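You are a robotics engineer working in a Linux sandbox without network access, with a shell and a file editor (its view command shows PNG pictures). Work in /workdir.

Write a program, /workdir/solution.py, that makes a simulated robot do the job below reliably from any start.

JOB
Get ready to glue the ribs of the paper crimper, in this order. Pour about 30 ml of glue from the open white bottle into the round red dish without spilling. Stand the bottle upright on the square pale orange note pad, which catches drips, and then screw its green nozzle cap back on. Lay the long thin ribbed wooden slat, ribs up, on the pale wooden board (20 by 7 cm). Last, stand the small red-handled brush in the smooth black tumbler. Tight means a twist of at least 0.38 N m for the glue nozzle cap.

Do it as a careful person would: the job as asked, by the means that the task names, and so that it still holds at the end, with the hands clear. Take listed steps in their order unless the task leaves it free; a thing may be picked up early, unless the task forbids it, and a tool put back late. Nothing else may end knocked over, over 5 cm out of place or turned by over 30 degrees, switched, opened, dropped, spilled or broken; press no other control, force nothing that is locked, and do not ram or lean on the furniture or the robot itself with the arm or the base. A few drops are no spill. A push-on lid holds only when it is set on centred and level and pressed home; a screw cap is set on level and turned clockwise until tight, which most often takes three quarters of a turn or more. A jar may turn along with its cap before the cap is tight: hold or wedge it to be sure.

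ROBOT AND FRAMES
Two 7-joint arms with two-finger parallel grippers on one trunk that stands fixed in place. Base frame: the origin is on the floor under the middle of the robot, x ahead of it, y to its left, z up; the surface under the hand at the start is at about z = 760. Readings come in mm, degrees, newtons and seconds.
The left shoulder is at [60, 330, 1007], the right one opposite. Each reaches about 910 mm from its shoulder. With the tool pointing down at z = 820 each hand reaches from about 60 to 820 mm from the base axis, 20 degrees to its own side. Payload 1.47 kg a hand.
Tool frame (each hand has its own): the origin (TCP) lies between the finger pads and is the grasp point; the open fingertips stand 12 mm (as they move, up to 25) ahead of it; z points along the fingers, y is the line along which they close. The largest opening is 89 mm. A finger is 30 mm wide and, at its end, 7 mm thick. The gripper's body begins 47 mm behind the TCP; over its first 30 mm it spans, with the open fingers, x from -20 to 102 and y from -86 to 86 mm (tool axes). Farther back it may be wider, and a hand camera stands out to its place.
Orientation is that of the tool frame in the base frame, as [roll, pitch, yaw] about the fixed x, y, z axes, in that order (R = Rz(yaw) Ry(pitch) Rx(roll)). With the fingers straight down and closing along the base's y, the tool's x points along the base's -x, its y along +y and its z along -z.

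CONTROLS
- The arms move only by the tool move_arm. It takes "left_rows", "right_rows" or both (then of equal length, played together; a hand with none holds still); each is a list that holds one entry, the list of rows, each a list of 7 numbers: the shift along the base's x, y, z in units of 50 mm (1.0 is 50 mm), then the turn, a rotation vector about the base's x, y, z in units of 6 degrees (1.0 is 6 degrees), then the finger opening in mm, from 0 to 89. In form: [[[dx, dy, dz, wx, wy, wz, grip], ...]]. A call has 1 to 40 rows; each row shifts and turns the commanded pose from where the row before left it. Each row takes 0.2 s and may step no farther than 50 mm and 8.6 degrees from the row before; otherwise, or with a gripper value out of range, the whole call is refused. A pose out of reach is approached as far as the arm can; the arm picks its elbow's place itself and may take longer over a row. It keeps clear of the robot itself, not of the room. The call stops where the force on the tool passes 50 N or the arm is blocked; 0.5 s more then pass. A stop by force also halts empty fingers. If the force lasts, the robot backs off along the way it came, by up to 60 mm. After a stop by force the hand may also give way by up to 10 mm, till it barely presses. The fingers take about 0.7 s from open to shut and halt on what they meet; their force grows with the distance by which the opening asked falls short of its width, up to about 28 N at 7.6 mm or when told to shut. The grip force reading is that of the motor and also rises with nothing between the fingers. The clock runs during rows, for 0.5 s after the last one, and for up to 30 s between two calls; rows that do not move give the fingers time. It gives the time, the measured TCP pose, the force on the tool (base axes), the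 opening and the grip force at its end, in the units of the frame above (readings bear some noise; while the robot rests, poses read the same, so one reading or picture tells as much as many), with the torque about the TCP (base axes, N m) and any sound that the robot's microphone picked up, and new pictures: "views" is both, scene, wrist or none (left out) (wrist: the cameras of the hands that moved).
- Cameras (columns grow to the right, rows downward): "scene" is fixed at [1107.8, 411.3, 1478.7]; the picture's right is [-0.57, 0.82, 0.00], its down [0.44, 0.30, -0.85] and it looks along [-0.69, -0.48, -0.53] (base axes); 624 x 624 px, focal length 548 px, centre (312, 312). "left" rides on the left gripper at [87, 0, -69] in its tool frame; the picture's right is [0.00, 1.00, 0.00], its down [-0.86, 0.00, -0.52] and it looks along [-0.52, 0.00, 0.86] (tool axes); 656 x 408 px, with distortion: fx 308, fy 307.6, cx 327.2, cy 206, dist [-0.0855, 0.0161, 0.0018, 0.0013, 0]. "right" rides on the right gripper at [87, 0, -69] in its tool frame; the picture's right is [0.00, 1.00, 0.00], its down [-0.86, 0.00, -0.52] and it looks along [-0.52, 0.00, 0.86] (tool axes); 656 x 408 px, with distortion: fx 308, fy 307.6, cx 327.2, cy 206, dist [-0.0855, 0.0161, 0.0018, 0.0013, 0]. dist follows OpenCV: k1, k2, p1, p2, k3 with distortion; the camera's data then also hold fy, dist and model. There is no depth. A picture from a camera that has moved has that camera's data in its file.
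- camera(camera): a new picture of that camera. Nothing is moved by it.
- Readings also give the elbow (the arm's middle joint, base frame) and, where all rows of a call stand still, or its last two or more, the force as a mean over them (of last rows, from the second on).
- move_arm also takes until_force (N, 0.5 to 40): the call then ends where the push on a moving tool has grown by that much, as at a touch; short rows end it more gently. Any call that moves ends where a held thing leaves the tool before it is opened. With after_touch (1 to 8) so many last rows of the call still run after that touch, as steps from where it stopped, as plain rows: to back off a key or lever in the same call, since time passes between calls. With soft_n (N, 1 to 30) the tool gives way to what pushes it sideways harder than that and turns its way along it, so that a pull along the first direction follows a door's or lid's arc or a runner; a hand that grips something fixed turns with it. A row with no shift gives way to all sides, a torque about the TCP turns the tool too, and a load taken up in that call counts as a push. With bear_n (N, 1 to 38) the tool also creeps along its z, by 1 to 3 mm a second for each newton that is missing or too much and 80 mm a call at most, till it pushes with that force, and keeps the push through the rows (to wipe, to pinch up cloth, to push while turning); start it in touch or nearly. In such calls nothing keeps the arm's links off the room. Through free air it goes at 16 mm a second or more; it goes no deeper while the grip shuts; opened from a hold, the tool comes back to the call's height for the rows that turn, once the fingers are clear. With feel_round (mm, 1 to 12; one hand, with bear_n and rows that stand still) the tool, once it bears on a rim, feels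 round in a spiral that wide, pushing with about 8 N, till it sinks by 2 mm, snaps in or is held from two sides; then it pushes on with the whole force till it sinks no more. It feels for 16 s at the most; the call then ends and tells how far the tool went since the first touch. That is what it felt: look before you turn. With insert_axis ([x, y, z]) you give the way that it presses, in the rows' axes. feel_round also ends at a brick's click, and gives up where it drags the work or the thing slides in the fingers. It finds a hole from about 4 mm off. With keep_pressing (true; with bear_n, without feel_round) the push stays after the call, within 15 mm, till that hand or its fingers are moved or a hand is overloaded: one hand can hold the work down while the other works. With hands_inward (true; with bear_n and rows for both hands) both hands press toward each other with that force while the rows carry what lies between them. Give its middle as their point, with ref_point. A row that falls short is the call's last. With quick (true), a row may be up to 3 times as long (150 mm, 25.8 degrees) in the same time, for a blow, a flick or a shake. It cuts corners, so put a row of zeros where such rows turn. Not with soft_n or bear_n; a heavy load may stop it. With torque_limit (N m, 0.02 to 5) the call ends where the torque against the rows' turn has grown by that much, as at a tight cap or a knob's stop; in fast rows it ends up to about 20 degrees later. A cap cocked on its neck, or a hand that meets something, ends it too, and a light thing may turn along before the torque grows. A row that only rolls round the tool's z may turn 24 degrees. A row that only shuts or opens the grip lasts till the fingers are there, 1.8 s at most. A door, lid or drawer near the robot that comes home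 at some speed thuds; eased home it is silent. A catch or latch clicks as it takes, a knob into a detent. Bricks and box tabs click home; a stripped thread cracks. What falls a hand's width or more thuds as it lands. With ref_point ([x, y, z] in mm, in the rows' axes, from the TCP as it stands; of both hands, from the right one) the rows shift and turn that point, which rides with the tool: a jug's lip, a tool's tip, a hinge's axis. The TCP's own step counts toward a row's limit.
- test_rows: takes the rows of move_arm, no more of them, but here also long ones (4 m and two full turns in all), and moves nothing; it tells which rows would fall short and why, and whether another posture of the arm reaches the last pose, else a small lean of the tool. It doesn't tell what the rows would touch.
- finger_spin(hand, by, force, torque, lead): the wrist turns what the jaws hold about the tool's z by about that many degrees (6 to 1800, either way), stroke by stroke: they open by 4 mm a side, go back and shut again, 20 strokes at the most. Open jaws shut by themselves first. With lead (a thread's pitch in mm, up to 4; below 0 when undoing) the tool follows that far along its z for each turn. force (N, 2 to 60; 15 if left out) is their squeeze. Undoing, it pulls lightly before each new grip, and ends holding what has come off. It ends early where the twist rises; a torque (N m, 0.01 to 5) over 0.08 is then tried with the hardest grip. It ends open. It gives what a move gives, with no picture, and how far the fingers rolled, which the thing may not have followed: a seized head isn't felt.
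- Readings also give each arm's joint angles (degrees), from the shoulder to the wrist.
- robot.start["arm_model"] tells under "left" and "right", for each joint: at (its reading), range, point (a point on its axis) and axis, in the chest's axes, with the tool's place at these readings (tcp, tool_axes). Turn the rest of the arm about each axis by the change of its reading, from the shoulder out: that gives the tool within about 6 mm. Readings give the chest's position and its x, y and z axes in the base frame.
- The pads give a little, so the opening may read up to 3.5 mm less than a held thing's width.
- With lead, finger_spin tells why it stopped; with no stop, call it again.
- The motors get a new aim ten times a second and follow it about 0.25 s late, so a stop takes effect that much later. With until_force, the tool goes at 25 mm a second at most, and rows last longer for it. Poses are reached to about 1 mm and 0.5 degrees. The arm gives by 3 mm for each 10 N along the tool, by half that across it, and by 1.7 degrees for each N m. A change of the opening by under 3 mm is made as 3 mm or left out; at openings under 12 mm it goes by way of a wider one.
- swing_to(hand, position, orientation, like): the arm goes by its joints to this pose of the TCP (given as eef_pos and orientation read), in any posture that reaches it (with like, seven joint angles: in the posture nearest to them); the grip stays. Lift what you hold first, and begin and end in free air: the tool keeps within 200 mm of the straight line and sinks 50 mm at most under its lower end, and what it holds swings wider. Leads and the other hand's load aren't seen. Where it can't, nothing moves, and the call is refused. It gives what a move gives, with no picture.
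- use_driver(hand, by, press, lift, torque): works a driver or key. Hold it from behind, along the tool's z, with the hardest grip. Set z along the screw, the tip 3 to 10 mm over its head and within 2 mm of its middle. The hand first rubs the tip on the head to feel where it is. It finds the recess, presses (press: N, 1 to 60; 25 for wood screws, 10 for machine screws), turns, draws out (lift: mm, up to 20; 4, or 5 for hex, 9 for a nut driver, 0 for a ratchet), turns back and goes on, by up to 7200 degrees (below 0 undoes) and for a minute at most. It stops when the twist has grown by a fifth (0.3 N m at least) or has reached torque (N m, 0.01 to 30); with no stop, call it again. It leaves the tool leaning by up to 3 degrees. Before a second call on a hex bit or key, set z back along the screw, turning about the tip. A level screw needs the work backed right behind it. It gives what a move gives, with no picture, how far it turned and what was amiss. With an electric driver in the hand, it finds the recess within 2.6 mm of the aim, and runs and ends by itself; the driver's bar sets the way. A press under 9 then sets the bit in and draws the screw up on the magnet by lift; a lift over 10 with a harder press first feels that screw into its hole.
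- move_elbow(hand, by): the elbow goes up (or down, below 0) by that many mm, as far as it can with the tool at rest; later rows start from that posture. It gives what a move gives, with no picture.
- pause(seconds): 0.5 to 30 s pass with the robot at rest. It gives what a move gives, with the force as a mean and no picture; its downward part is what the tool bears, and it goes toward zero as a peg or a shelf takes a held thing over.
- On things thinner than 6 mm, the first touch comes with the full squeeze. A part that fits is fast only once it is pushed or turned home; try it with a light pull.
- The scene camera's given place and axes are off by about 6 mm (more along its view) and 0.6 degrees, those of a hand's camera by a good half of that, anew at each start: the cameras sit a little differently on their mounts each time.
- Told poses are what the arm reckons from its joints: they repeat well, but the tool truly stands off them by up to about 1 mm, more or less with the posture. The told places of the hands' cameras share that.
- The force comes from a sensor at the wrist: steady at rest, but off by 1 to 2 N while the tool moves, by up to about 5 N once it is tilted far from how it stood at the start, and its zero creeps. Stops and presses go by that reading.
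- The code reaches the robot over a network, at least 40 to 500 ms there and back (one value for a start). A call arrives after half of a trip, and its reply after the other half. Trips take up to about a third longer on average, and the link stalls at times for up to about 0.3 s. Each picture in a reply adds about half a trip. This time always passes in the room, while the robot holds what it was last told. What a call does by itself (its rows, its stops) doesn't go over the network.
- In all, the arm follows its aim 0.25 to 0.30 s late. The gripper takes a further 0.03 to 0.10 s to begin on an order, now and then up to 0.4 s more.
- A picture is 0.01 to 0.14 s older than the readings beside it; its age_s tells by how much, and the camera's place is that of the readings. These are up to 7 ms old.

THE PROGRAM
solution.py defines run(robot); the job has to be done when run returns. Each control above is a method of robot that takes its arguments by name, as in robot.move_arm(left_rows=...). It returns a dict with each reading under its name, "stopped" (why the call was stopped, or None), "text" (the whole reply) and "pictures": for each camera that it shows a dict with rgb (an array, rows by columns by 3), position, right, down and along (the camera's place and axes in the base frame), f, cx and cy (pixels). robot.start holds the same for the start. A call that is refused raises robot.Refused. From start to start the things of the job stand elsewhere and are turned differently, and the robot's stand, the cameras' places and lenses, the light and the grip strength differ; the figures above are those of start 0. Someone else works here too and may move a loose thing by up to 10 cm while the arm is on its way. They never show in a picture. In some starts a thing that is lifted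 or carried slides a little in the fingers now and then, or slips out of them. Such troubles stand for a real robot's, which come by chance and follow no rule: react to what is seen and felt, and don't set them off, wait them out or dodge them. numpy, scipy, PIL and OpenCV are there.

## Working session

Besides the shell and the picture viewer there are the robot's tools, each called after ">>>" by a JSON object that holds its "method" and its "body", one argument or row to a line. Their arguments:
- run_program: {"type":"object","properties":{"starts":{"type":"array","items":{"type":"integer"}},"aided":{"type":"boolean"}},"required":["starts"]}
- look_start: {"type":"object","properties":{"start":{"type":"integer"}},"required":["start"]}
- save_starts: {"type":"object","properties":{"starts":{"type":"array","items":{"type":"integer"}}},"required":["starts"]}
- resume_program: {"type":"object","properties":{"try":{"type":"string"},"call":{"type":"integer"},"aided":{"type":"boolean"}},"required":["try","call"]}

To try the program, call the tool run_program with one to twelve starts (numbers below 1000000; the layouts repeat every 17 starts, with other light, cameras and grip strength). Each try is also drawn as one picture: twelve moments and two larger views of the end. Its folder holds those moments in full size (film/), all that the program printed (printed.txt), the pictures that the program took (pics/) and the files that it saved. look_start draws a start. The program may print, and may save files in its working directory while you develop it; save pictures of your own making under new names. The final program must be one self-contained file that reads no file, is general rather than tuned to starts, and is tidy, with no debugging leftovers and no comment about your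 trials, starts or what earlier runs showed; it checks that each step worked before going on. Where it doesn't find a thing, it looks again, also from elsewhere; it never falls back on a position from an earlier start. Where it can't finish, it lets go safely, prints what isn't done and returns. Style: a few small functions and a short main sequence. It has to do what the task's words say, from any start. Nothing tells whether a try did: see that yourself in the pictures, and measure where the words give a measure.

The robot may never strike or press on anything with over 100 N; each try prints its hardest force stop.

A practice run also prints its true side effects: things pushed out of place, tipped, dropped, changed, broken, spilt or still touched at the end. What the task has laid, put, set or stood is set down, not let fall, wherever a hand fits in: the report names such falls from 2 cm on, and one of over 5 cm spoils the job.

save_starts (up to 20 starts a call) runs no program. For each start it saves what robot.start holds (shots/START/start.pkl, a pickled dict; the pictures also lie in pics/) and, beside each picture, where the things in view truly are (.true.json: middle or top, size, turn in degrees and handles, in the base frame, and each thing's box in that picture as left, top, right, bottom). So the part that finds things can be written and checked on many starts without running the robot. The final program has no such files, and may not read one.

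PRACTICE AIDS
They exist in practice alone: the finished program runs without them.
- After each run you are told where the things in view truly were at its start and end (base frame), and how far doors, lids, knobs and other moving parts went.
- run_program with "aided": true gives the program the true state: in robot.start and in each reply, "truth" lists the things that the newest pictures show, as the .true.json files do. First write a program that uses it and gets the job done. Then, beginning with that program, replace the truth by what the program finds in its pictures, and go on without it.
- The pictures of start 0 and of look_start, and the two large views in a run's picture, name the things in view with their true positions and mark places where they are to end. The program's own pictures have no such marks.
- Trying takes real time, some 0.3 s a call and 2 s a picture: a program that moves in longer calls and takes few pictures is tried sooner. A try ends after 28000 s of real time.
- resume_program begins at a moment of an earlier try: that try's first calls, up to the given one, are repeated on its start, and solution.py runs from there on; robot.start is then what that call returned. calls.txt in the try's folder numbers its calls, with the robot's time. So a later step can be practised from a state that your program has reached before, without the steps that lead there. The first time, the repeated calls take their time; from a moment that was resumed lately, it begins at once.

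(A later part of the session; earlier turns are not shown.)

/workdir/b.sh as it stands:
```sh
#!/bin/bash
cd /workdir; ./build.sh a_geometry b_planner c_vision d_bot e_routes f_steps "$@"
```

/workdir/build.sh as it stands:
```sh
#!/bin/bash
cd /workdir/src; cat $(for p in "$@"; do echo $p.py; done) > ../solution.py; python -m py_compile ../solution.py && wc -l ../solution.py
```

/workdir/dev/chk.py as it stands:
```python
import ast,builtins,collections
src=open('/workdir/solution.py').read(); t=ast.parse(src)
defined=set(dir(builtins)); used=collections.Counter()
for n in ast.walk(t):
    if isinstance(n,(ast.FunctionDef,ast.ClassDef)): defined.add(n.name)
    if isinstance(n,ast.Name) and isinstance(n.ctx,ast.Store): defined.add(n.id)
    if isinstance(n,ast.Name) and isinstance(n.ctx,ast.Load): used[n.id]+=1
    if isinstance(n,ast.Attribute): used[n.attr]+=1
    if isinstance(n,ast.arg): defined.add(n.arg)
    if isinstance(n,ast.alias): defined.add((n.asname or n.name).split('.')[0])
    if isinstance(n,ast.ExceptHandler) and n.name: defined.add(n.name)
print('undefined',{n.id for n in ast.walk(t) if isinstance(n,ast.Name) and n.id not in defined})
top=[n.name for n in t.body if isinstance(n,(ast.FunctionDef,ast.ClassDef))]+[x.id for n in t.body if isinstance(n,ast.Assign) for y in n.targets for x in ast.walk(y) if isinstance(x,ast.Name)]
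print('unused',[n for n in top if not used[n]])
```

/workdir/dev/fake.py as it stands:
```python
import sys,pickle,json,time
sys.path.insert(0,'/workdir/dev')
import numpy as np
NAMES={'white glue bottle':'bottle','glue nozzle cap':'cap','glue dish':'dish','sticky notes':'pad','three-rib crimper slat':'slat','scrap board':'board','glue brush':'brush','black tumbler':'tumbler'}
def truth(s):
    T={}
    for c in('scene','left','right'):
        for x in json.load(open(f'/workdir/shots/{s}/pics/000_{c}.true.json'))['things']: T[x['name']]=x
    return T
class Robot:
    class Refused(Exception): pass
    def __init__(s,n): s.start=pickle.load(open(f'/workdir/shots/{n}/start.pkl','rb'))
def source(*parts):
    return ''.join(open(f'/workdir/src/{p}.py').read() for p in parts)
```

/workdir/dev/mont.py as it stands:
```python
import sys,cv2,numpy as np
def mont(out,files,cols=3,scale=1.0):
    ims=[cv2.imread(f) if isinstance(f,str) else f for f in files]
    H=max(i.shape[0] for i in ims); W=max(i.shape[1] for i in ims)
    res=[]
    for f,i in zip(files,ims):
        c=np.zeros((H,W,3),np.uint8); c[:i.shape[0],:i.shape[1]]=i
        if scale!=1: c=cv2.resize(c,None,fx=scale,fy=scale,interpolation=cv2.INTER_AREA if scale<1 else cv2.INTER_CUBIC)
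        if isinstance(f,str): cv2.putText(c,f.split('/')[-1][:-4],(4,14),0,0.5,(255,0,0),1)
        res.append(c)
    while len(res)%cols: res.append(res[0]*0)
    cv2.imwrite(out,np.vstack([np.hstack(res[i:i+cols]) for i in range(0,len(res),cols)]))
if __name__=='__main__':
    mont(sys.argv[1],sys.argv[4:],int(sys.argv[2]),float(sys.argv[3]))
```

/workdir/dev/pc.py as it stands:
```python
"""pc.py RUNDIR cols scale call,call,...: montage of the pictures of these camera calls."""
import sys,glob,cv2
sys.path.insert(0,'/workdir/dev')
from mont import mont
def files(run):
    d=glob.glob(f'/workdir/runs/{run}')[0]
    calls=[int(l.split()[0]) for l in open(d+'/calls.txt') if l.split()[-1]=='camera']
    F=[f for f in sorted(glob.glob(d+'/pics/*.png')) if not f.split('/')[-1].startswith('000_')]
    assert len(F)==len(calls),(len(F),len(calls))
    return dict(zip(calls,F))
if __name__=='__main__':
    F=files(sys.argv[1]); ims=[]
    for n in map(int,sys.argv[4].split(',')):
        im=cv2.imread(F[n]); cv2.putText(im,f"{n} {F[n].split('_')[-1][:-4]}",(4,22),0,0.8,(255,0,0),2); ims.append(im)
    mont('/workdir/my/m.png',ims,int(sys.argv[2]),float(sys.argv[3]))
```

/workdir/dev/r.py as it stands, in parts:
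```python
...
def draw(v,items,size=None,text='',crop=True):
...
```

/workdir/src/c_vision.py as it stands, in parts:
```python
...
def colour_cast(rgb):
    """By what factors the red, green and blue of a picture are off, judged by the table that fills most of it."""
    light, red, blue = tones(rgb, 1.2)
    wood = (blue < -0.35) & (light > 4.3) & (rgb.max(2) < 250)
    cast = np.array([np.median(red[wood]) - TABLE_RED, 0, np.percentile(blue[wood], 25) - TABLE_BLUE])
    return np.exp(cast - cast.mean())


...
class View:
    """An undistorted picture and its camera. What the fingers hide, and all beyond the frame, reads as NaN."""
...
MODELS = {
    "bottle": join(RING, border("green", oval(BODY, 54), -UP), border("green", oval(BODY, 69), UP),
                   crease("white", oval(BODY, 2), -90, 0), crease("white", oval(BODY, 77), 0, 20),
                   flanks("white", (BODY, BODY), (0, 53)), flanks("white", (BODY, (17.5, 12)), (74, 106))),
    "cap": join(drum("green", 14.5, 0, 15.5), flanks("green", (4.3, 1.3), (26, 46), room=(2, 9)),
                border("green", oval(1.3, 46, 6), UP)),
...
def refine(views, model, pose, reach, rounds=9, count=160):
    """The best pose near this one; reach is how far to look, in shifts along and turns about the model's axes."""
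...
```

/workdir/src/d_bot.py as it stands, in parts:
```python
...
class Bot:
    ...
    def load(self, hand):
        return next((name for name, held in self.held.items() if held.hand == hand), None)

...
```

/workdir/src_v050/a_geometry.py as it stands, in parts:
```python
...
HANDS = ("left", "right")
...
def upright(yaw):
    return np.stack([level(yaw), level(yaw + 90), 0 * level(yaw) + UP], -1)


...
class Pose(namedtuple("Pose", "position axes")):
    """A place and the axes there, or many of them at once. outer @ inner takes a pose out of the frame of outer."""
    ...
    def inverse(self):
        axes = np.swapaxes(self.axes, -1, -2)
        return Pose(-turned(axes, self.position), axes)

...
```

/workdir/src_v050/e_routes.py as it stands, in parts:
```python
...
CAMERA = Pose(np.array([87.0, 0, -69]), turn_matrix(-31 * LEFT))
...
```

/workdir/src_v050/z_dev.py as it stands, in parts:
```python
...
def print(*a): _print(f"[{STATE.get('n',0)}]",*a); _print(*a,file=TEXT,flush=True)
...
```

>>> {"method": "resume_program", "body": {
  "try": "runs/050_start522",
  "call": 33,
  "aided": true
}}

```text
start 522: the program crashed; ended at 77 s after 1 calls; force stops 0; side effects: glue bottle tipped; spilled 15 ml or g; something was spilt; picture: runs/053_start522/film.png
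truly, at the start (base frame, mm): white glue bottle middle [522.0, -167.0, 823.0], turned -150.0 degrees; glue dish middle [411.0, 86.0, 783.0], turned 173.0 degrees; sticky notes middle [265.0, 144.0, 765.0], turned -94.0 degrees; three-rib crimper slat middle [634.0, -108.0, 762.0], turned -88.0 degrees; scrap board middle [542.0, -325.0, 766.0], turned -77.0 degrees; glue brush middle [334.0, -158.0, 765.0], turned -79.0 degrees; black tumbler middle [566.0, 114.0, 823.0], turned -65.0 degrees; glue nozzle cap middle [410.0, -50.0, 783.0], turned 90.0 degrees; stapler arm middle [535.0, 272.0, 801.0], turned to -0.0 degrees (shut 0.0, open 9.0); stapler middle [535.0, 270.0, 776.0], turned 98.0 degrees
truly, at the end (base frame, mm): white glue bottle middle [577.0, -240.0, 782.0], turned -156.0 degrees; glue dish middle [411.0, 86.0, 783.0], turned 173.0 degrees; sticky notes middle [265.0, 144.0, 765.0], turned -94.0 degrees; three-rib crimper slat middle [634.0, -108.0, 762.0], turned -88.0 degrees; scrap board middle [542.0, -325.0, 766.0], turned -76.0 degrees; glue brush middle [334.0, -158.0, 765.0], turned -79.0 degrees; black tumbler middle [566.0, 114.0, 823.0], turned -65.0 degrees; glue nozzle cap middle [410.0, -50.0, 783.0], turned 90.0 degrees; finished prop bag middle [500.0, -600.0, 783.0]
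truly, parts that move: stapler arm turns from 0 (shut) to 9 (open) degrees: -0 at the start, -0 to -0 on the way, -0 at the end
[0] time: 75.7
left_eef_pos: [522.7, -167.6, 918.0]
left_orientation: [-179.7, -65.0, 26.0]
left_contact_force: [1.2, -0.6, -2.0]
left_torque: [0.08, 0.0, 0.17]
left_width: 16.5
left_grip_force: 28.2
left_joint angles: [74.0, 48.3, -14.4, 74.1, -58.2, 72.8, 116.5]
left_elbow: [142.0, 91.0, 1164.1]
right_eef_pos: [330.1, -499.5, 1099.9]
right_orientation: [179.9, 0.1, 0.1]
right_contact_force: [-0.1, 0.2, 0.1]
right_torque: [-0.04, 0.0, -0.01]
right_width: 88.8
right_grip_force: 0.1
right_joint angles: [41.6, -52.0, -42.4, 120.4, -32.9, 101.1, 5.1]
right_elbow: [-70.9, -494.0, 1218.2]
left joints allow a turn about the tool's z of: [290.0, -60.0]
chest position: [-0.1, -0.0, 1007.0]
chest axes: [[1.0, 0.0, 0.0], [0.0, 1.0, -0.0001], [0.0, 0.0001, 1.0]]
stopped in row 5 (left hand): the held thing left the tool; the commanded pose is now the measured one
Traceback (most recent call last):
  File "solution.py", line 1513, in run
    bot.move('left',bot.pose('left').raised(120),Pose(bot.pose('left').raised(120).position+[-60,150,0],upright(20)@bot.pose('left').axes),step=25)
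    ~~~~~~~~^^^^^^^^^^^^^^^^^^^^^^^^^^^^^^^^^^^^^^^^^^^^^^^^^^^^^^^^^^^^^^^^^^^^^^^^^^^^^^^^^^^^^^^^^^^^^^^^^^^^^^^^^^^^^^^^^^^^^^^^^^^^^^^^^^^^^^^
  File "solution.py", line 712, in move
    stop = self.play(hand, poses, **pace)
  File "solution.py", line 705, in play
    self.call("move_arm", **{hand + "_rows": [rows[first:first + 40]]}, **options)
    ~~~~~~~~~^^^^^^^^^^^^^^^^^^^^^^^^^^^^^^^^^^^^^^^^^^^^^^^^^^^^^^^^^^^^^^^^^^^^^
  File "solution.py", line 1454, in _logged_call
    try: _call(self,control,**a)
         ~~~~~^^^^^^^^^^^^^^^^^^
  File "solution.py", line 658, in call
    require(not self.lost(), f"the {' and the '.join(self.lost())} slipped")
    ~~~~~~~^^^^^^^^^^^^^^^^^^^^^^^^^^^^^^^^^^^^^^^^^^^^^^^^^^^^^^^^^^^^^^^^^
  File "solution.py", line 28, in require
    raise Trouble(complaint)
<run_path>.Trouble: the bottle slipped
```

```bash
cd /workdir && for r in 013_start108 034_start209 036_start211; do echo == $r; grep -n -A7 -B2 "slipped\|left the tool" runs/$r/log.txt | cut -c1-200 | head -24; tail -1 runs/$r/printed.txt | cut -c1-200; done; cat runs/042_start316/printed.txt; ls runs | grep 036; tail -25 runs/036_start211/solution.py | cut -c1-200
```

```text
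== 013_start108
17-[ 22 t=  49.1] stand_bottle/take/seize/watch bottle score 0.53/76 moved [-0.4, 0.3, 0.0] [0.0, 0.0, -1.0] err [0.5, 0.7, 0.0] yaw -9 tilt 0/0
18-[ 24 t=  52.7] stand_bottle/take/seize/jaws left [367.8, 136.9, 816.1] [-180.0, -60.0, -80.5] F [-0.2, 0.2, 0.3] T [0.03, 0.0, -0.01] w 39.2 
19:[ 25 t=  54.4] stand_bottle/take/move left [367.5, 137.1, 923.7] [-179.9, -59.9, -80.4] F [0.0, 0.3, 0.4] T [0.01, 0.01, -0.02] w 0.0 the held thing left the tool; th
20-Beginning again: the left hand has lost what it held.
21-[ 47 t=  84.6] find pad score 0.58/56 [258.0, -20.0, 760.0] 64.0 err [1.3, 0.8, 0.0] yaw 1 tilt 0/0
22-[ 47 t=  84.6] find board score 0.68/153 [525.0, -296.0, 760.0] -242.0 err [-1.2, -0.0, -0.0] yaw -0 tilt 0/0
23-[ 47 t=  84.6] find dish score 0.64/90 [400.0, 401.0, 760.0] 0.0 err [-1.2, 0.2, 0.0] yaw -0 tilt 0/0
24-[ 47 t=  84.6] find tumbler score 0.74/93 [556.0, 127.0, 760.0] 0.0 err [0.0, 1.7, -0.5] yaw -0 tilt 0/0
25-[ 47 t=  84.6] find bottle score 0.65/200 [370.0, 132.0, 760.0] -264.0 err [0.4, -0.0, 0.0] yaw -13 tilt 0/0
26-[ 47 t=  84.6] find bottle score 0.18/14 [203.0, -73.0, 770.0] -230.0 err [-166.8, -205.1, 10.0] yaw 21 tilt 0/0
[164] Not done: screw the cap on tight; lay the slat on the board; stand the brush in the tumbler
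== 034_start209
19-[ 26 t=  69.2] pour_glue/take/seize/watch bottle score 0.47/76 moved [0.4, -0.4, 0.0] [0.0, 0.0, -2.0] err [0.1, 1.4, -0.0] yaw -4 tilt 0/0
20-[ 28 t=  73.4] pour_glue/take/seize/shut_on/jaws left [371.2, 105.0, 816.5] [-179.8, -60.2, -91.4] F [1.6, -0.1, 0.2] T [0.1, 0.12, -0.14] w 39.5 
21:[ 29 t=  75.4] REFUSED pour_glue/take/move/play the bottle slipped out of the fingers
22:Beginning again: the bottle slipped out of the fingers.
23-[ 55 t= 111.8] find pad score 0.81/252 [456.0, 41.0, 760.0] -5.0 err [-2.1, 1.9, 0.0] yaw 0 tilt 0/0
24-[ 55 t= 111.8] find board score 0.73/342 [525.0, -137.0, 760.0] 85.0 err [-2.4, 3.0, 0.0] yaw -0 tilt 0/0
25-[ 55 t= 111.8] find dish score 0.69/253 [412.0, 292.0, 760.0] 0.0 err [-2.2, 1.3, 0.0] yaw -0 tilt 0/0
26-[ 55 t= 111.8] find tumbler score 0.75/113 [631.0, -46.0, 760.0] 0.0 err [-2.6, 2.1, -0.5] yaw 0 tilt 0/0
27-[ 55 t= 111.8] find bottle score 0.62/356 [361.0, 103.0, 760.0] 82.0 err [-2.1, 1.2, -0.0] yaw -4 tilt 0/0
28-[ 55 t= 111.8] find bottle score 0.07/382 [438.0, 30.0, 770.0] -259.0 err [74.6, -72.5, 10.0] yaw 15 tilt 0/0
29-[ 55 t= 111.8] find cap score 0.79/178 [408.0, -48.0, 760.0] 0.0 err [-2.2, 1.8, 0.0] yaw 0 tilt 0/0
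[331] Done, with about 31 ml of glue in the dish.
== 036_start211
18-[ 26 t=  60.6] take/seize/watch bottle score 0.53/70 moved [0.1, -0.0, 0.0] [0.0, 0.0, 1.0] err [-0.8, 0.6, 0.0] yaw -5 tilt 0/0
19-[ 28 t=  63.7] take/seize/shut_on/jaws right [571.5, 70.9, 816.4] [-179.8, -65.1, -30.7] F [0.1, 0.5, -0.6] T [0.09, -0.04, -0.09] w 39.5 
20:[ 29 t=  65.1] REFUSED take/move/play the bottle slipped out of the fingers
21:the bottle slipped out of the fingers
[29] the bottle slipped out of the fingers
Beginning again: the bottle slipped out of the fingers.
Beginning again: the slat slipped out of the fingers.
Done, with about 31 ml of glue in the dish.
036_start204
036_start211
036_start214
    except Exception: print(traceback.format_exc())
    pickle.dump(LOG,open('log.pkl','wb'))

POUR=False
meter_out=_meter
def stand_bottle(bot): pass
def run(robot):
    bot=Bot(robot); STATE['bot']=bot; _note(robot.start)
    survey(bot,0)
    try:
        if POUR: pour_glue(bot)
        else: take(bot,'bottle',*bottle_route(bot,True),count=1500,into='dish')
        print('reading',bot.glue)
        def route(way,spout,far):
            d=bot.things['dish']; at=Pose(d.position+column(far)*level(way)+90*UP,d.axes); g=bot.held['bottle'].grasp
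            return transfer(bot,'bottle',None,200,[pouring(at,spout,0,g.heading).at(TABLE+200)]+[pouring(at,spout,t,g.heading) for t in (55,80,105,135)],0)
        p=bot.plans([bot.held['bottle'].hand],route,{'way':HEADINGS,'spout':HEADINGS,'far':[130,160]},swing=False,handled='bottle',count=2000)[0]
        R=route(**p.choice).carry
        bot.move(p.hand,*R[:3],step=25,turn=6)
        if POUR:
            helper=other_hand(p.hand); stand_by(bot,helper,bot.things['dish'].position); bot.view(helper)
        bot.move(p.hand,*R[3:],turn=3)
        bot.call('pause',seconds=25); bot.view(p.hand)
    except Trouble as e: print(e)
    pickle.dump(LOG,open('log.pkl','wb'))
```

View /workdir/runs/053_start522/film.png

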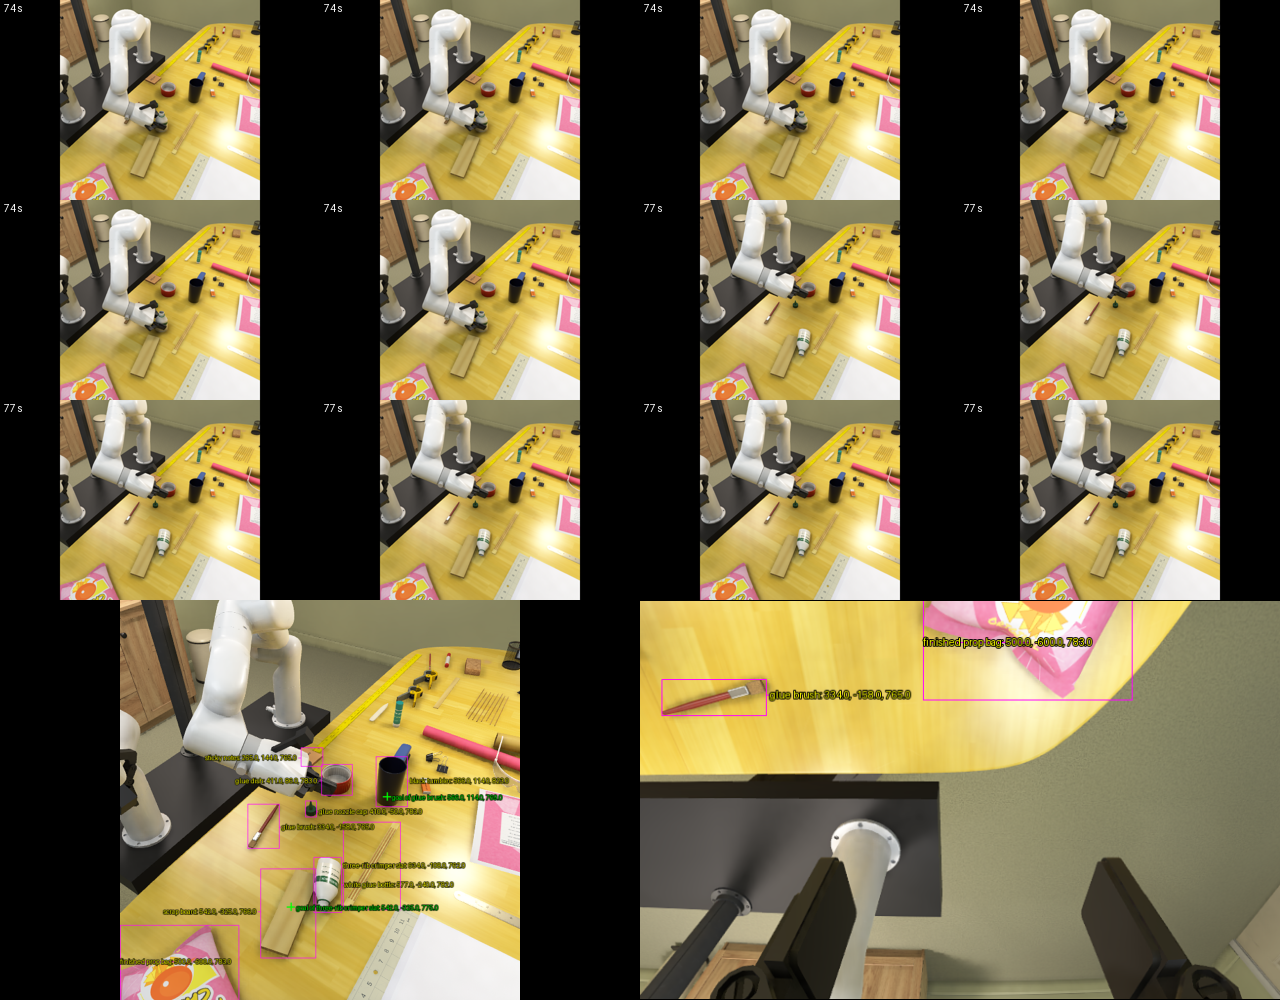

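```bash
cd /workdir && ./b.sh && python dev/chk.py && cp solution.py solution_v054.py && rm -rf src_v054 && cp -r src src_v054
```

```text
1430 ../solution.py
undefined set()
unused ['run']
```

>>> {"method": "run_program", "body": {
  "starts": [524,526,539,540]
}}

```text
start 524: the program ran to its end; ended at 603 s after 318 calls; force stops 0; side effects: none; picture: runs/054_start524/film.png
truly, at the start (base frame, mm): white glue bottle middle [593.0, -48.0, 823.0], turned 74.0 degrees; glue dish middle [410.0, 331.0, 783.0], turned -155.0 degrees; sticky notes middle [349.0, 40.0, 765.0], turned -31.0 degrees; three-rib crimper slat middle [669.0, -172.0, 762.0], turned -100.0 degrees; scrap board middle [581.0, -327.0, 766.0], turned -86.0 degrees; glue brush middle [350.0, -214.0, 765.0], turned -165.0 degrees; black tumbler middle [651.0, 127.0, 823.0], turned -93.0 degrees; glue nozzle cap middle [410.0, -50.0, 783.0], turned 90.0 degrees
truly, at the end (base frame, mm): white glue bottle middle [350.0, 36.0, 833.0], turned 78.0 degrees; glue dish middle [410.0, 331.0, 783.0], turned -155.0 degrees; sticky notes middle [349.0, 40.0, 765.0], turned -31.0 degrees; three-rib crimper slat middle [580.0, -326.0, 774.0], turned -86.0 degrees; scrap board middle [581.0, -327.0, 766.0], turned -86.0 degrees; glue brush middle [653.0, 144.0, 847.0], turned 80.0 degrees; black tumbler middle [651.0, 127.0, 823.0], turned -93.0 degrees; glue stick cap middle [430.0, 480.0, 842.0], turned 90.0 degrees; glue stick middle [430.0, 480.0, 804.0], turned 90.0 degrees; bone folder middle [340.0, 530.0, 763.0], turned 90.0 degrees; finished prop bag middle [500.0, -600.0, 783.0]; yardstick middle [270.0, 650.0, 761.0], turned 90.0 degrees; spring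 clamp arm middle [382.0, 699.0, 773.0], turned to -0.0 degrees (shut 0.0, open 36.0); spring clamp middle [413.0, 695.0, 773.0], turned 90.0 degrees; stapler arm middle [535.0, 272.0, 801.0], turned to -0.0 degrees (shut 0.0, open 9.0); stapler middle [535.0, 270.0, 776.0], turned 98.0 degrees
truly, parts that move: stapler arm turns from 0 (shut) to 9 (open) degrees: -0 at the start, -0 to -0 on the way, -0 at the end; binder clip handle turns from 0 (shut) to 42 (open) degrees: -0 at the start, -0 to -0 on the way, -0 at the end; binder clip handle turns from 0 (shut) to 42 (open) degrees: -0 at the start, -0 to -0 on the way, -0 at the end; left glasses arm turns from 0 (shut) to 72 (open) degrees: 0 at the start, 0 to 0 on the way, 0 at the end; spring clamp arm turns from 0 (shut) to 36 (open) degrees: -0 at the start, -0 to -0 on the way, -0 at the end; binder clip handle turns from 0 (shut) to 42 (open) degrees: -0 at the start, -0 to -0 on the way, -0 at the end
Done, with about 33 ml of glue in the dish.

start 526: the program ran to its end; ended at 622 s after 368 calls; force stops 0; side effects: none; picture: runs/054_start526/film.png
truly, at the start (base frame, mm): white glue bottle middle [317.0, 163.0, 823.0], turned -121.0 degrees; glue dish middle [381.0, 357.0, 783.0], turned 130.0 degrees; sticky notes middle [442.0, 186.0, 765.0], turned -23.0 degrees; three-rib crimper slat middle [651.0, -223.0, 762.0], turned 99.0 degrees; scrap board middle [528.0, -243.0, 766.0], turned 109.0 degrees; glue brush middle [319.0, -283.0, 765.0], turned -76.0 degrees; black tumbler middle [578.0, 127.0, 823.0], turned -180.0 degrees; glue nozzle cap middle [410.0, 0.0, 783.0], turned 90.0 degrees; stapler arm middle [535.0, 322.0, 801.0], turned to -0.0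 degrees (shut 0.0, open 9.0)
truly, at the end (base frame, mm): white glue bottle middle [444.0, 187.0, 833.0], turned -130.0 degrees; glue dish middle [381.0, 357.0, 783.0], turned 130.0 degrees; sticky notes middle [442.0, 186.0, 765.0], turned -23.0 degrees; three-rib crimper slat middle [528.0, -240.0, 774.0], turned -71.0 degrees; scrap board middle [528.0, -243.0, 766.0], turned 109.0 degrees; glue brush middle [587.0, 141.0, 847.0], turned 59.0 degrees; black tumbler middle [578.0, 127.0, 823.0], turned -180.0 degrees; glue stick cap middle [430.0, 530.0, 842.0], turned 90.0 degrees; glue stick middle [430.0, 530.0, 804.0], turned 90.0 degrees; bone folder middle [340.0, 580.0, 763.0], turned 90.0 degrees; finished prop bag middle [500.0, -550.0, 783.0]; glue nozzle cap middle [444.0, 187.0, 907.0], turned -170.0 degrees; yardstick middle [270.0, 700.0, 761.0], turned 90.0 degrees; stapler arm middle [535.0, 322.0, 801.0], turned to -0.0 degrees (shut 0.0, open 9.0); spring clamp arm middle [382.0, 749.0, 773.0], turned to -0.0 degrees (shut 0.0, open 36.0); spring clamp middle [412.0, 745.0, 773.0], turned 90.0 degrees
truly, parts that move: stapler arm turns from 0 (shut) to 9 (open) degrees: -0 at the start, -0 to -0 on the way, -0 at the end; binder clip handle turns from 0 (shut) to 42 (open) degrees: -0 at the start, -0 to -0 on the way, -0 at the end; binder clip handle turns from 0 (shut) to 42 (open) degrees: -0 at the start, -0 to -0 on the way, -0 at the end; spring clamp arm turns from 0 (shut) to 36 (open) degrees: -0 at the start, -0 to -0 on the way, -0 at the end; binder clip handle turns from 0 (shut) to 42 (open) degrees: -0 at the start, -0 to -0 on the way, -0 at the end
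Beginning again: the slat is not where it was.
Done, with about 32 ml of glue in the dish.

start 539: the program ran to its end; ended at 758 s after 399 calls; force stops 0; side effects: none; picture: runs/054_start539/film.png
truly, at the start (base frame, mm): white glue bottle middle [522.0, -167.0, 823.0], turned -150.0 degrees; glue dish middle [411.0, 86.0, 783.0], turned 173.0 degrees; sticky notes middle [265.0, 144.0, 765.0], turned -94.0 degrees; three-rib crimper slat middle [634.0, -108.0, 762.0], turned -88.0 degrees; scrap board middle [542.0, -325.0, 766.0], turned -77.0 degrees; glue brush middle [334.0, -158.0, 765.0], turned -79.0 degrees; black tumbler middle [566.0, 114.0, 823.0], turned -65.0 degrees; glue nozzle cap middle [410.0, -50.0, 783.0], turned 90.0 degrees; stapler arm middle [535.0, 272.0, 801.0], turned to -0.0 degrees (shut 0.0, open 9.0); stapler middle [535.0, 270.0, 776.0], turned 98.0 degrees; eraser middle [640.0, 220.0, 766.0], turned 120.0 degrees
truly, at the end (base frame, mm): white glue bottle middle [269.0, 134.0, 833.0], turned -66.0 degrees; glue dish middle [411.0, 86.0, 783.0], turned 173.0 degrees; sticky notes middle [266.0, 144.0, 765.0], turned -94.0 degrees; three-rib crimper slat middle [540.0, -323.0, 774.0], turned -77.0 degrees; scrap board middle [542.0, -325.0, 766.0], turned -77.0 degrees; glue brush middle [563.0, 117.0, 848.0], turned -114.0 degrees; black tumbler middle [566.0, 114.0, 823.0], turned -65.0 degrees; glue stick cap middle [430.0, 480.0, 842.0], turned 90.0 degrees; glue stick middle [430.0, 480.0, 804.0], turned 90.0 degrees; bone folder middle [340.0, 530.0, 763.0], turned 90.0 degrees; finished prop bag middle [500.0, -600.0, 783.0]; yardstick middle [270.0, 650.0, 761.0], turned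 90.0 degrees; spring clamp arm middle [382.0, 699.0, 773.0], turned to -0.0 degrees (shut 0.0, open 36.0); spring clamp middle [413.0, 695.0, 773.0], turned 90.0 degrees; glue nozzle cap middle [269.0, 134.0, 907.0], turned 173.0 degrees; stapler arm middle [535.0, 272.0, 801.0], turned to -0.0 degrees (shut 0.0, open 9.0)
truly, parts that move: stapler arm turns from 0 (shut) to 9 (open) degrees: -0 at the start, -0 to -0 on the way, -0 at the end; binder clip handle turns from 0 (shut) to 42 (open) degrees: -0 at the start, -0 to -0 on the way, -0 at the end; binder clip handle turns from 0 (shut) to 42 (open) degrees: -0 at the start, -0 to -0 on the way, -0 at the end; spring clamp arm turns from 0 (shut) to 36 (open) degrees: -0 at the start, -0 to -0 on the way, -0 at the end; binder clip handle turns from 0 (shut) to 42 (open) degrees: -0 at the start, -0 to -0 on the way, -0 at the end; left glasses arm turns from 0 (shut) to 72 (open) degrees: 0 at the start, 0 to 0 on the way, 0 at the end
Beginning again: the pad is not where it was.
Beginning again: the slat slipped.
Done, with about 31 ml of glue in the dish.

start 540: the program ran to its end; ended at 691 s after 325 calls; force stops 0; side effects: none; picture: runs/054_start540/film.png
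truly, at the start (base frame, mm): white glue bottle middle [304.0, -15.0, 823.0], turned 128.0 degrees; glue dish middle [416.0, 204.0, 783.0], turned 39.0 degrees; sticky notes middle [400.0, 50.0, 765.0], turned 90.0 degrees; three-rib crimper slat middle [668.0, -140.0, 762.0], turned 84.0 degrees; scrap board middle [541.0, -76.0, 766.0], turned -119.0 degrees; glue brush middle [403.0, -375.0, 765.0], turned -25.0 degrees; black tumbler middle [709.0, 72.0, 823.0], turned -21.0 degrees; glue nozzle cap middle [410.0, -50.0, 783.0], turned 90.0 degrees; stapler arm middle [535.0, 272.0, 801.0], turned to -0.0 degrees (shut 0.0, open 9.0); stapler middle [535.0, 270.0, 776.0], turned 98.0 degrees
truly, at the end (base frame, mm): white glue bottle middle [401.0, 54.0, 833.0], turned 137.0 degrees; glue dish middle [416.0, 204.0, 783.0], turned 39.0 degrees; sticky notes middle [401.0, 50.0, 765.0], turned 90.0 degrees; three-rib crimper slat middle [542.0, -74.0, 774.0], turned 61.0 degrees; scrap board middle [541.0, -76.0, 766.0], turned -119.0 degrees; glue brush middle [704.0, 75.0, 843.0], turned 155.0 degrees; black tumbler middle [709.0, 72.0, 823.0], turned -21.0 degrees; glue stick cap middle [430.0, 480.0, 842.0], turned 90.0 degrees; glue stick middle [430.0, 480.0, 804.0], turned 90.0 degrees; bone folder middle [340.0, 530.0, 763.0], turned 90.0 degrees; finished prop bag middle [500.0, -600.0, 783.0]; yardstick middle [270.0, 650.0, 761.0], turned 90.0 degrees; spring clamp arm middle [382.0, 699.0, 773.0], turned to -0.0 degrees (shut 0.0, open 36.0); spring clamp middle [413.0, 695.0, 773.0], turned 90.0 degrees; stapler arm middle [535.0, 272.0, 801.0], turned to -0.0 degrees (shut 0.0, open 9.0); stapler middle [535.0, 270.0, 776.0], turned 98.0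 degrees
truly, parts that move: stapler arm turns from 0 (shut) to 9 (open) degrees: -0 at the start, -0 to -0 on the way, -0 at the end; binder clip handle turns from 0 (shut) to 42 (open) degrees: -0 at the start, -0 to -0 on the way, -0 at the end; binder clip handle turns from 0 (shut) to 42 (open) degrees: -0 at the start, -0 to -0 on the way, -0 at the end; left glasses arm turns from 0 (shut) to 72 (open) degrees: 0 at the start, 0 to 0 on the way, 0 at the end; spring clamp arm turns from 0 (shut) to 36 (open) degrees: -0 at the start, -0 to -0 on the way, -0 at the end; binder clip handle turns from 0 (shut) to 42 (open) degrees: -0 at the start, -0 to -0 on the way, -0 at the end; right glasses arm turns from 0 (shut) to 72 (open) degrees: 0 at the start, 0 to 0 on the way, 0 at the end
Done, with about 31 ml of glue in the dish.
```

```bash
cd /workdir && cat dev/ends.py; python dev/ends.py 054; sed -n 95,150p runs/054_start539/calls.txt | awk '{printf "%s:%s:%s ", $1,$2,substr($4,1,4)}'
```

```text
"""Montage of the last scene moment of each try of the given runs, cropped to the table."""
import sys, glob, os
from PIL import Image, ImageDraw
dirs = sorted(d for n in sys.argv[1:] for d in glob.glob(f"/workdir/runs/{n}_start*"))
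tiles = []
for d in dirs:
    im = Image.open(sorted(glob.glob(d + "/film/*"))[-1]).convert("RGB").crop((160, 100, 460, 350)).resize((660, 550), Image.LANCZOS)
    ImageDraw.Draw(im).text((5, 5), os.path.basename(d), fill="white")
    tiles.append(im)
cols = 2
out = Image.new("RGB", (660 * cols, 550 * ((len(tiles) + cols - 1) // cols)))
for i, t in enumerate(tiles):
    out.paste(t, (660 * (i % cols), 550 * (i // cols)))
out.save("/workdir/my/ends.png")
95:141.7:move 96:141.9:came 97:143.4:move 98:143.7:came 99:144.9:move 100:145.2:came 101:146.4:move 102:146.7:came 103:148.1:move 104:148.4:came 105:149.8:move 106:150.1:came 107:151.6:move 108:151.8:came 109:155.1:move 110:158.9:paus 111:160.9:move 112:163.8:move 113:165.2:move 114:168.2:move 115:172.3:swin 116:172.5:came 117:173.0:came 118:175.9:move 119:177.9:move 120:178.2:came 121:179.4:move 122:181.1:move 123:182.1:move 124:183.1:move 125:186.3:swin 126:188.3:move 127:191.1:swin 128:191.4:came 129:193.8:swin 130:194.0:came 131:196.8:swin 132:197.1:came 133:199.8:swin 134:200.1:came 135:203.6:swin 136:203.8:came 137:205.8:swin 138:206.0:came 139:207.8:swin 140:233.5:move 141:235.9:move 142:240.1:swin 143:240.3:came 144:240.8:came 145:244.1:move 146:246.3:move 147:246.5:came 148:248.2:move 149:249.8:move 150:253.2:swin 
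```

View /workdir/my/ends.png

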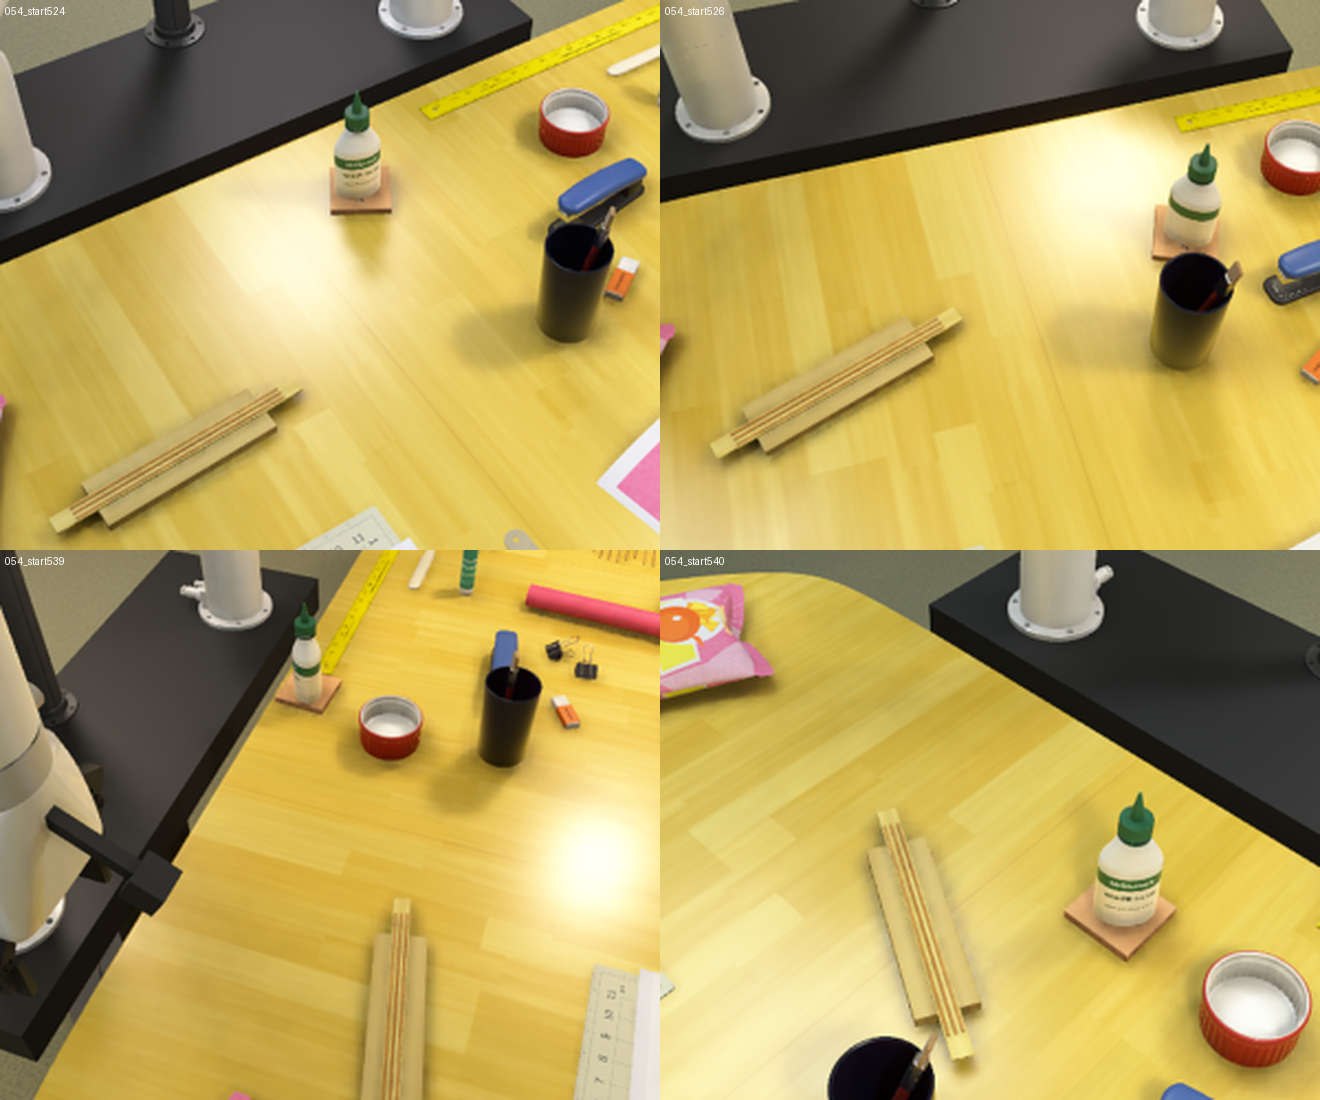

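```bash
cd /workdir && export OMP_NUM_THREADS=1 OPENBLAS_NUM_THREADS=1; cat > dev/k11.py <<'EOF'
from k7 import *
from pc import files
run='054_start539'; F=files(run); d='/workdir/runs/'+run
P=[(cam.load(F[n][:-4]),F[n].split('_')[-1][:-4]) for n in sorted(F)[:6]]
casts={h:np.median([colour_cast(View(p,p['position']).rgb) for p,k in P if k==h][:3],0) for h in HANDS}; print(casts)
def get(n):
    p,h=cam.load(F[n][:-4]),F[n].split('_')[-1][:-4]; p['rgb']=p['rgb']/casts[h]
    return View(p,p['position'],Pose(p['position'],np.array([-p['down'],p['right'],p['along']]).T)@CAMERA.inverse(),89)
true=Pose(np.array([265,144,760.]),upright(-94)); ims=[]; M=MODELS['pad']
for n in (116,120,143,147):
    v=get(n); fs=[refine([v],M,true,(al,9,0,0,0,3),count=240) for al in (9,38,9,38)]
    print(n,[((true.inverse()@f.pose).position[:2].round(1).tolist(),round(f.score,2),int(f.count)) for f in fs])
    ims.append(draw(v,[(M,f.pose) for f in fs[:2]],500,str(n)))
mont('/workdir/my/m.png',ims,2,1)
EOF
cd dev; python k11.py
```

```text
{'left': array([1.09, 1.  , 0.92]), 'right': array([1.06, 1.02, 0.93])}
116 [([3.7, -0.8], np.float64(0.44), 40), ([4.1, -1.3], np.float64(0.43), 40), ([3.8, -0.9], np.float64(0.44), 40), ([3.8, -1.9], np.float64(0.43), 40)]
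120 [([3.1, -0.8], np.float64(0.08), 40), ([3.5, -0.7], np.float64(0.07), 40), ([2.9, -0.7], np.float64(0.08), 40), ([3.4, -0.6], np.float64(0.08), 40)]
143 [([3.7, -3.3], np.float64(0.67), 40), ([3.8, -3.3], np.float64(0.67), 40), ([3.6, -3.4], np.float64(0.67), 40), ([3.8, -3.3], np.float64(0.67), 40)]
147 [([3.6, -3.8], np.float64(0.22), 40), ([3.8, -3.5], np.float64(0.22), 40), ([3.4, -3.9], np.float64(0.22), 40), ([4.0, -4.1], np.float64(0.22), 40)]
```

View /workdir/my/m.png

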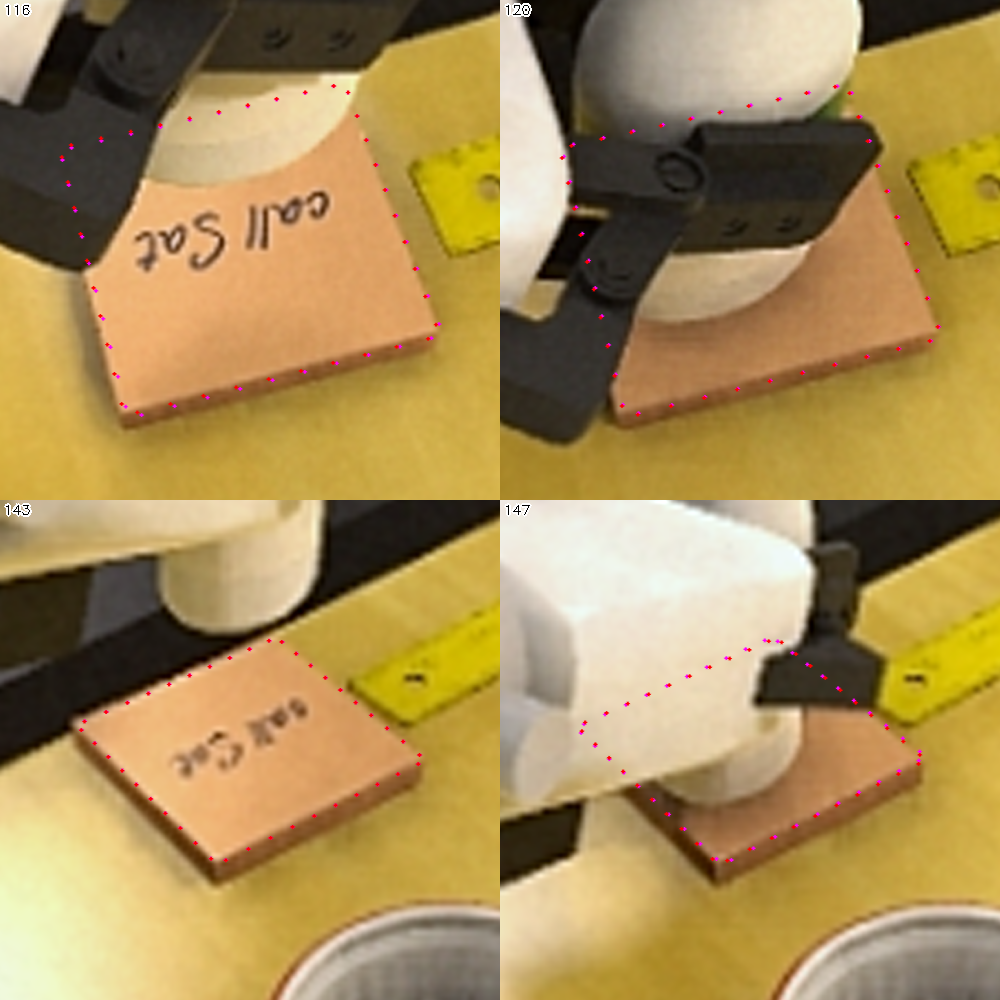

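```bash
cd /workdir && cmp solution.py solution_v054.py && echo same && python dev/chk.py; wc -l solution.py; grep -n "watch(" solution.py
```

```text
same
undefined set()
unused ['run']
1430 solution.py
988:def watch(bot, hand, name):
1039:        watch(bot, hand, name)
1046:        watch(bot, hand, name)
1143:            watch(bot, hand, "dish")
1177:    regard(bot, "bottle", watch(bot, helper, "pad"))
1179:    watch(bot, helper, "pad")
1248:    watch(bot, holder, "bottle")
1338:    regard(bot, "brush", watch(bot, helper, "tumbler"))
1341:    watch(bot, helper, "tumbler")
```

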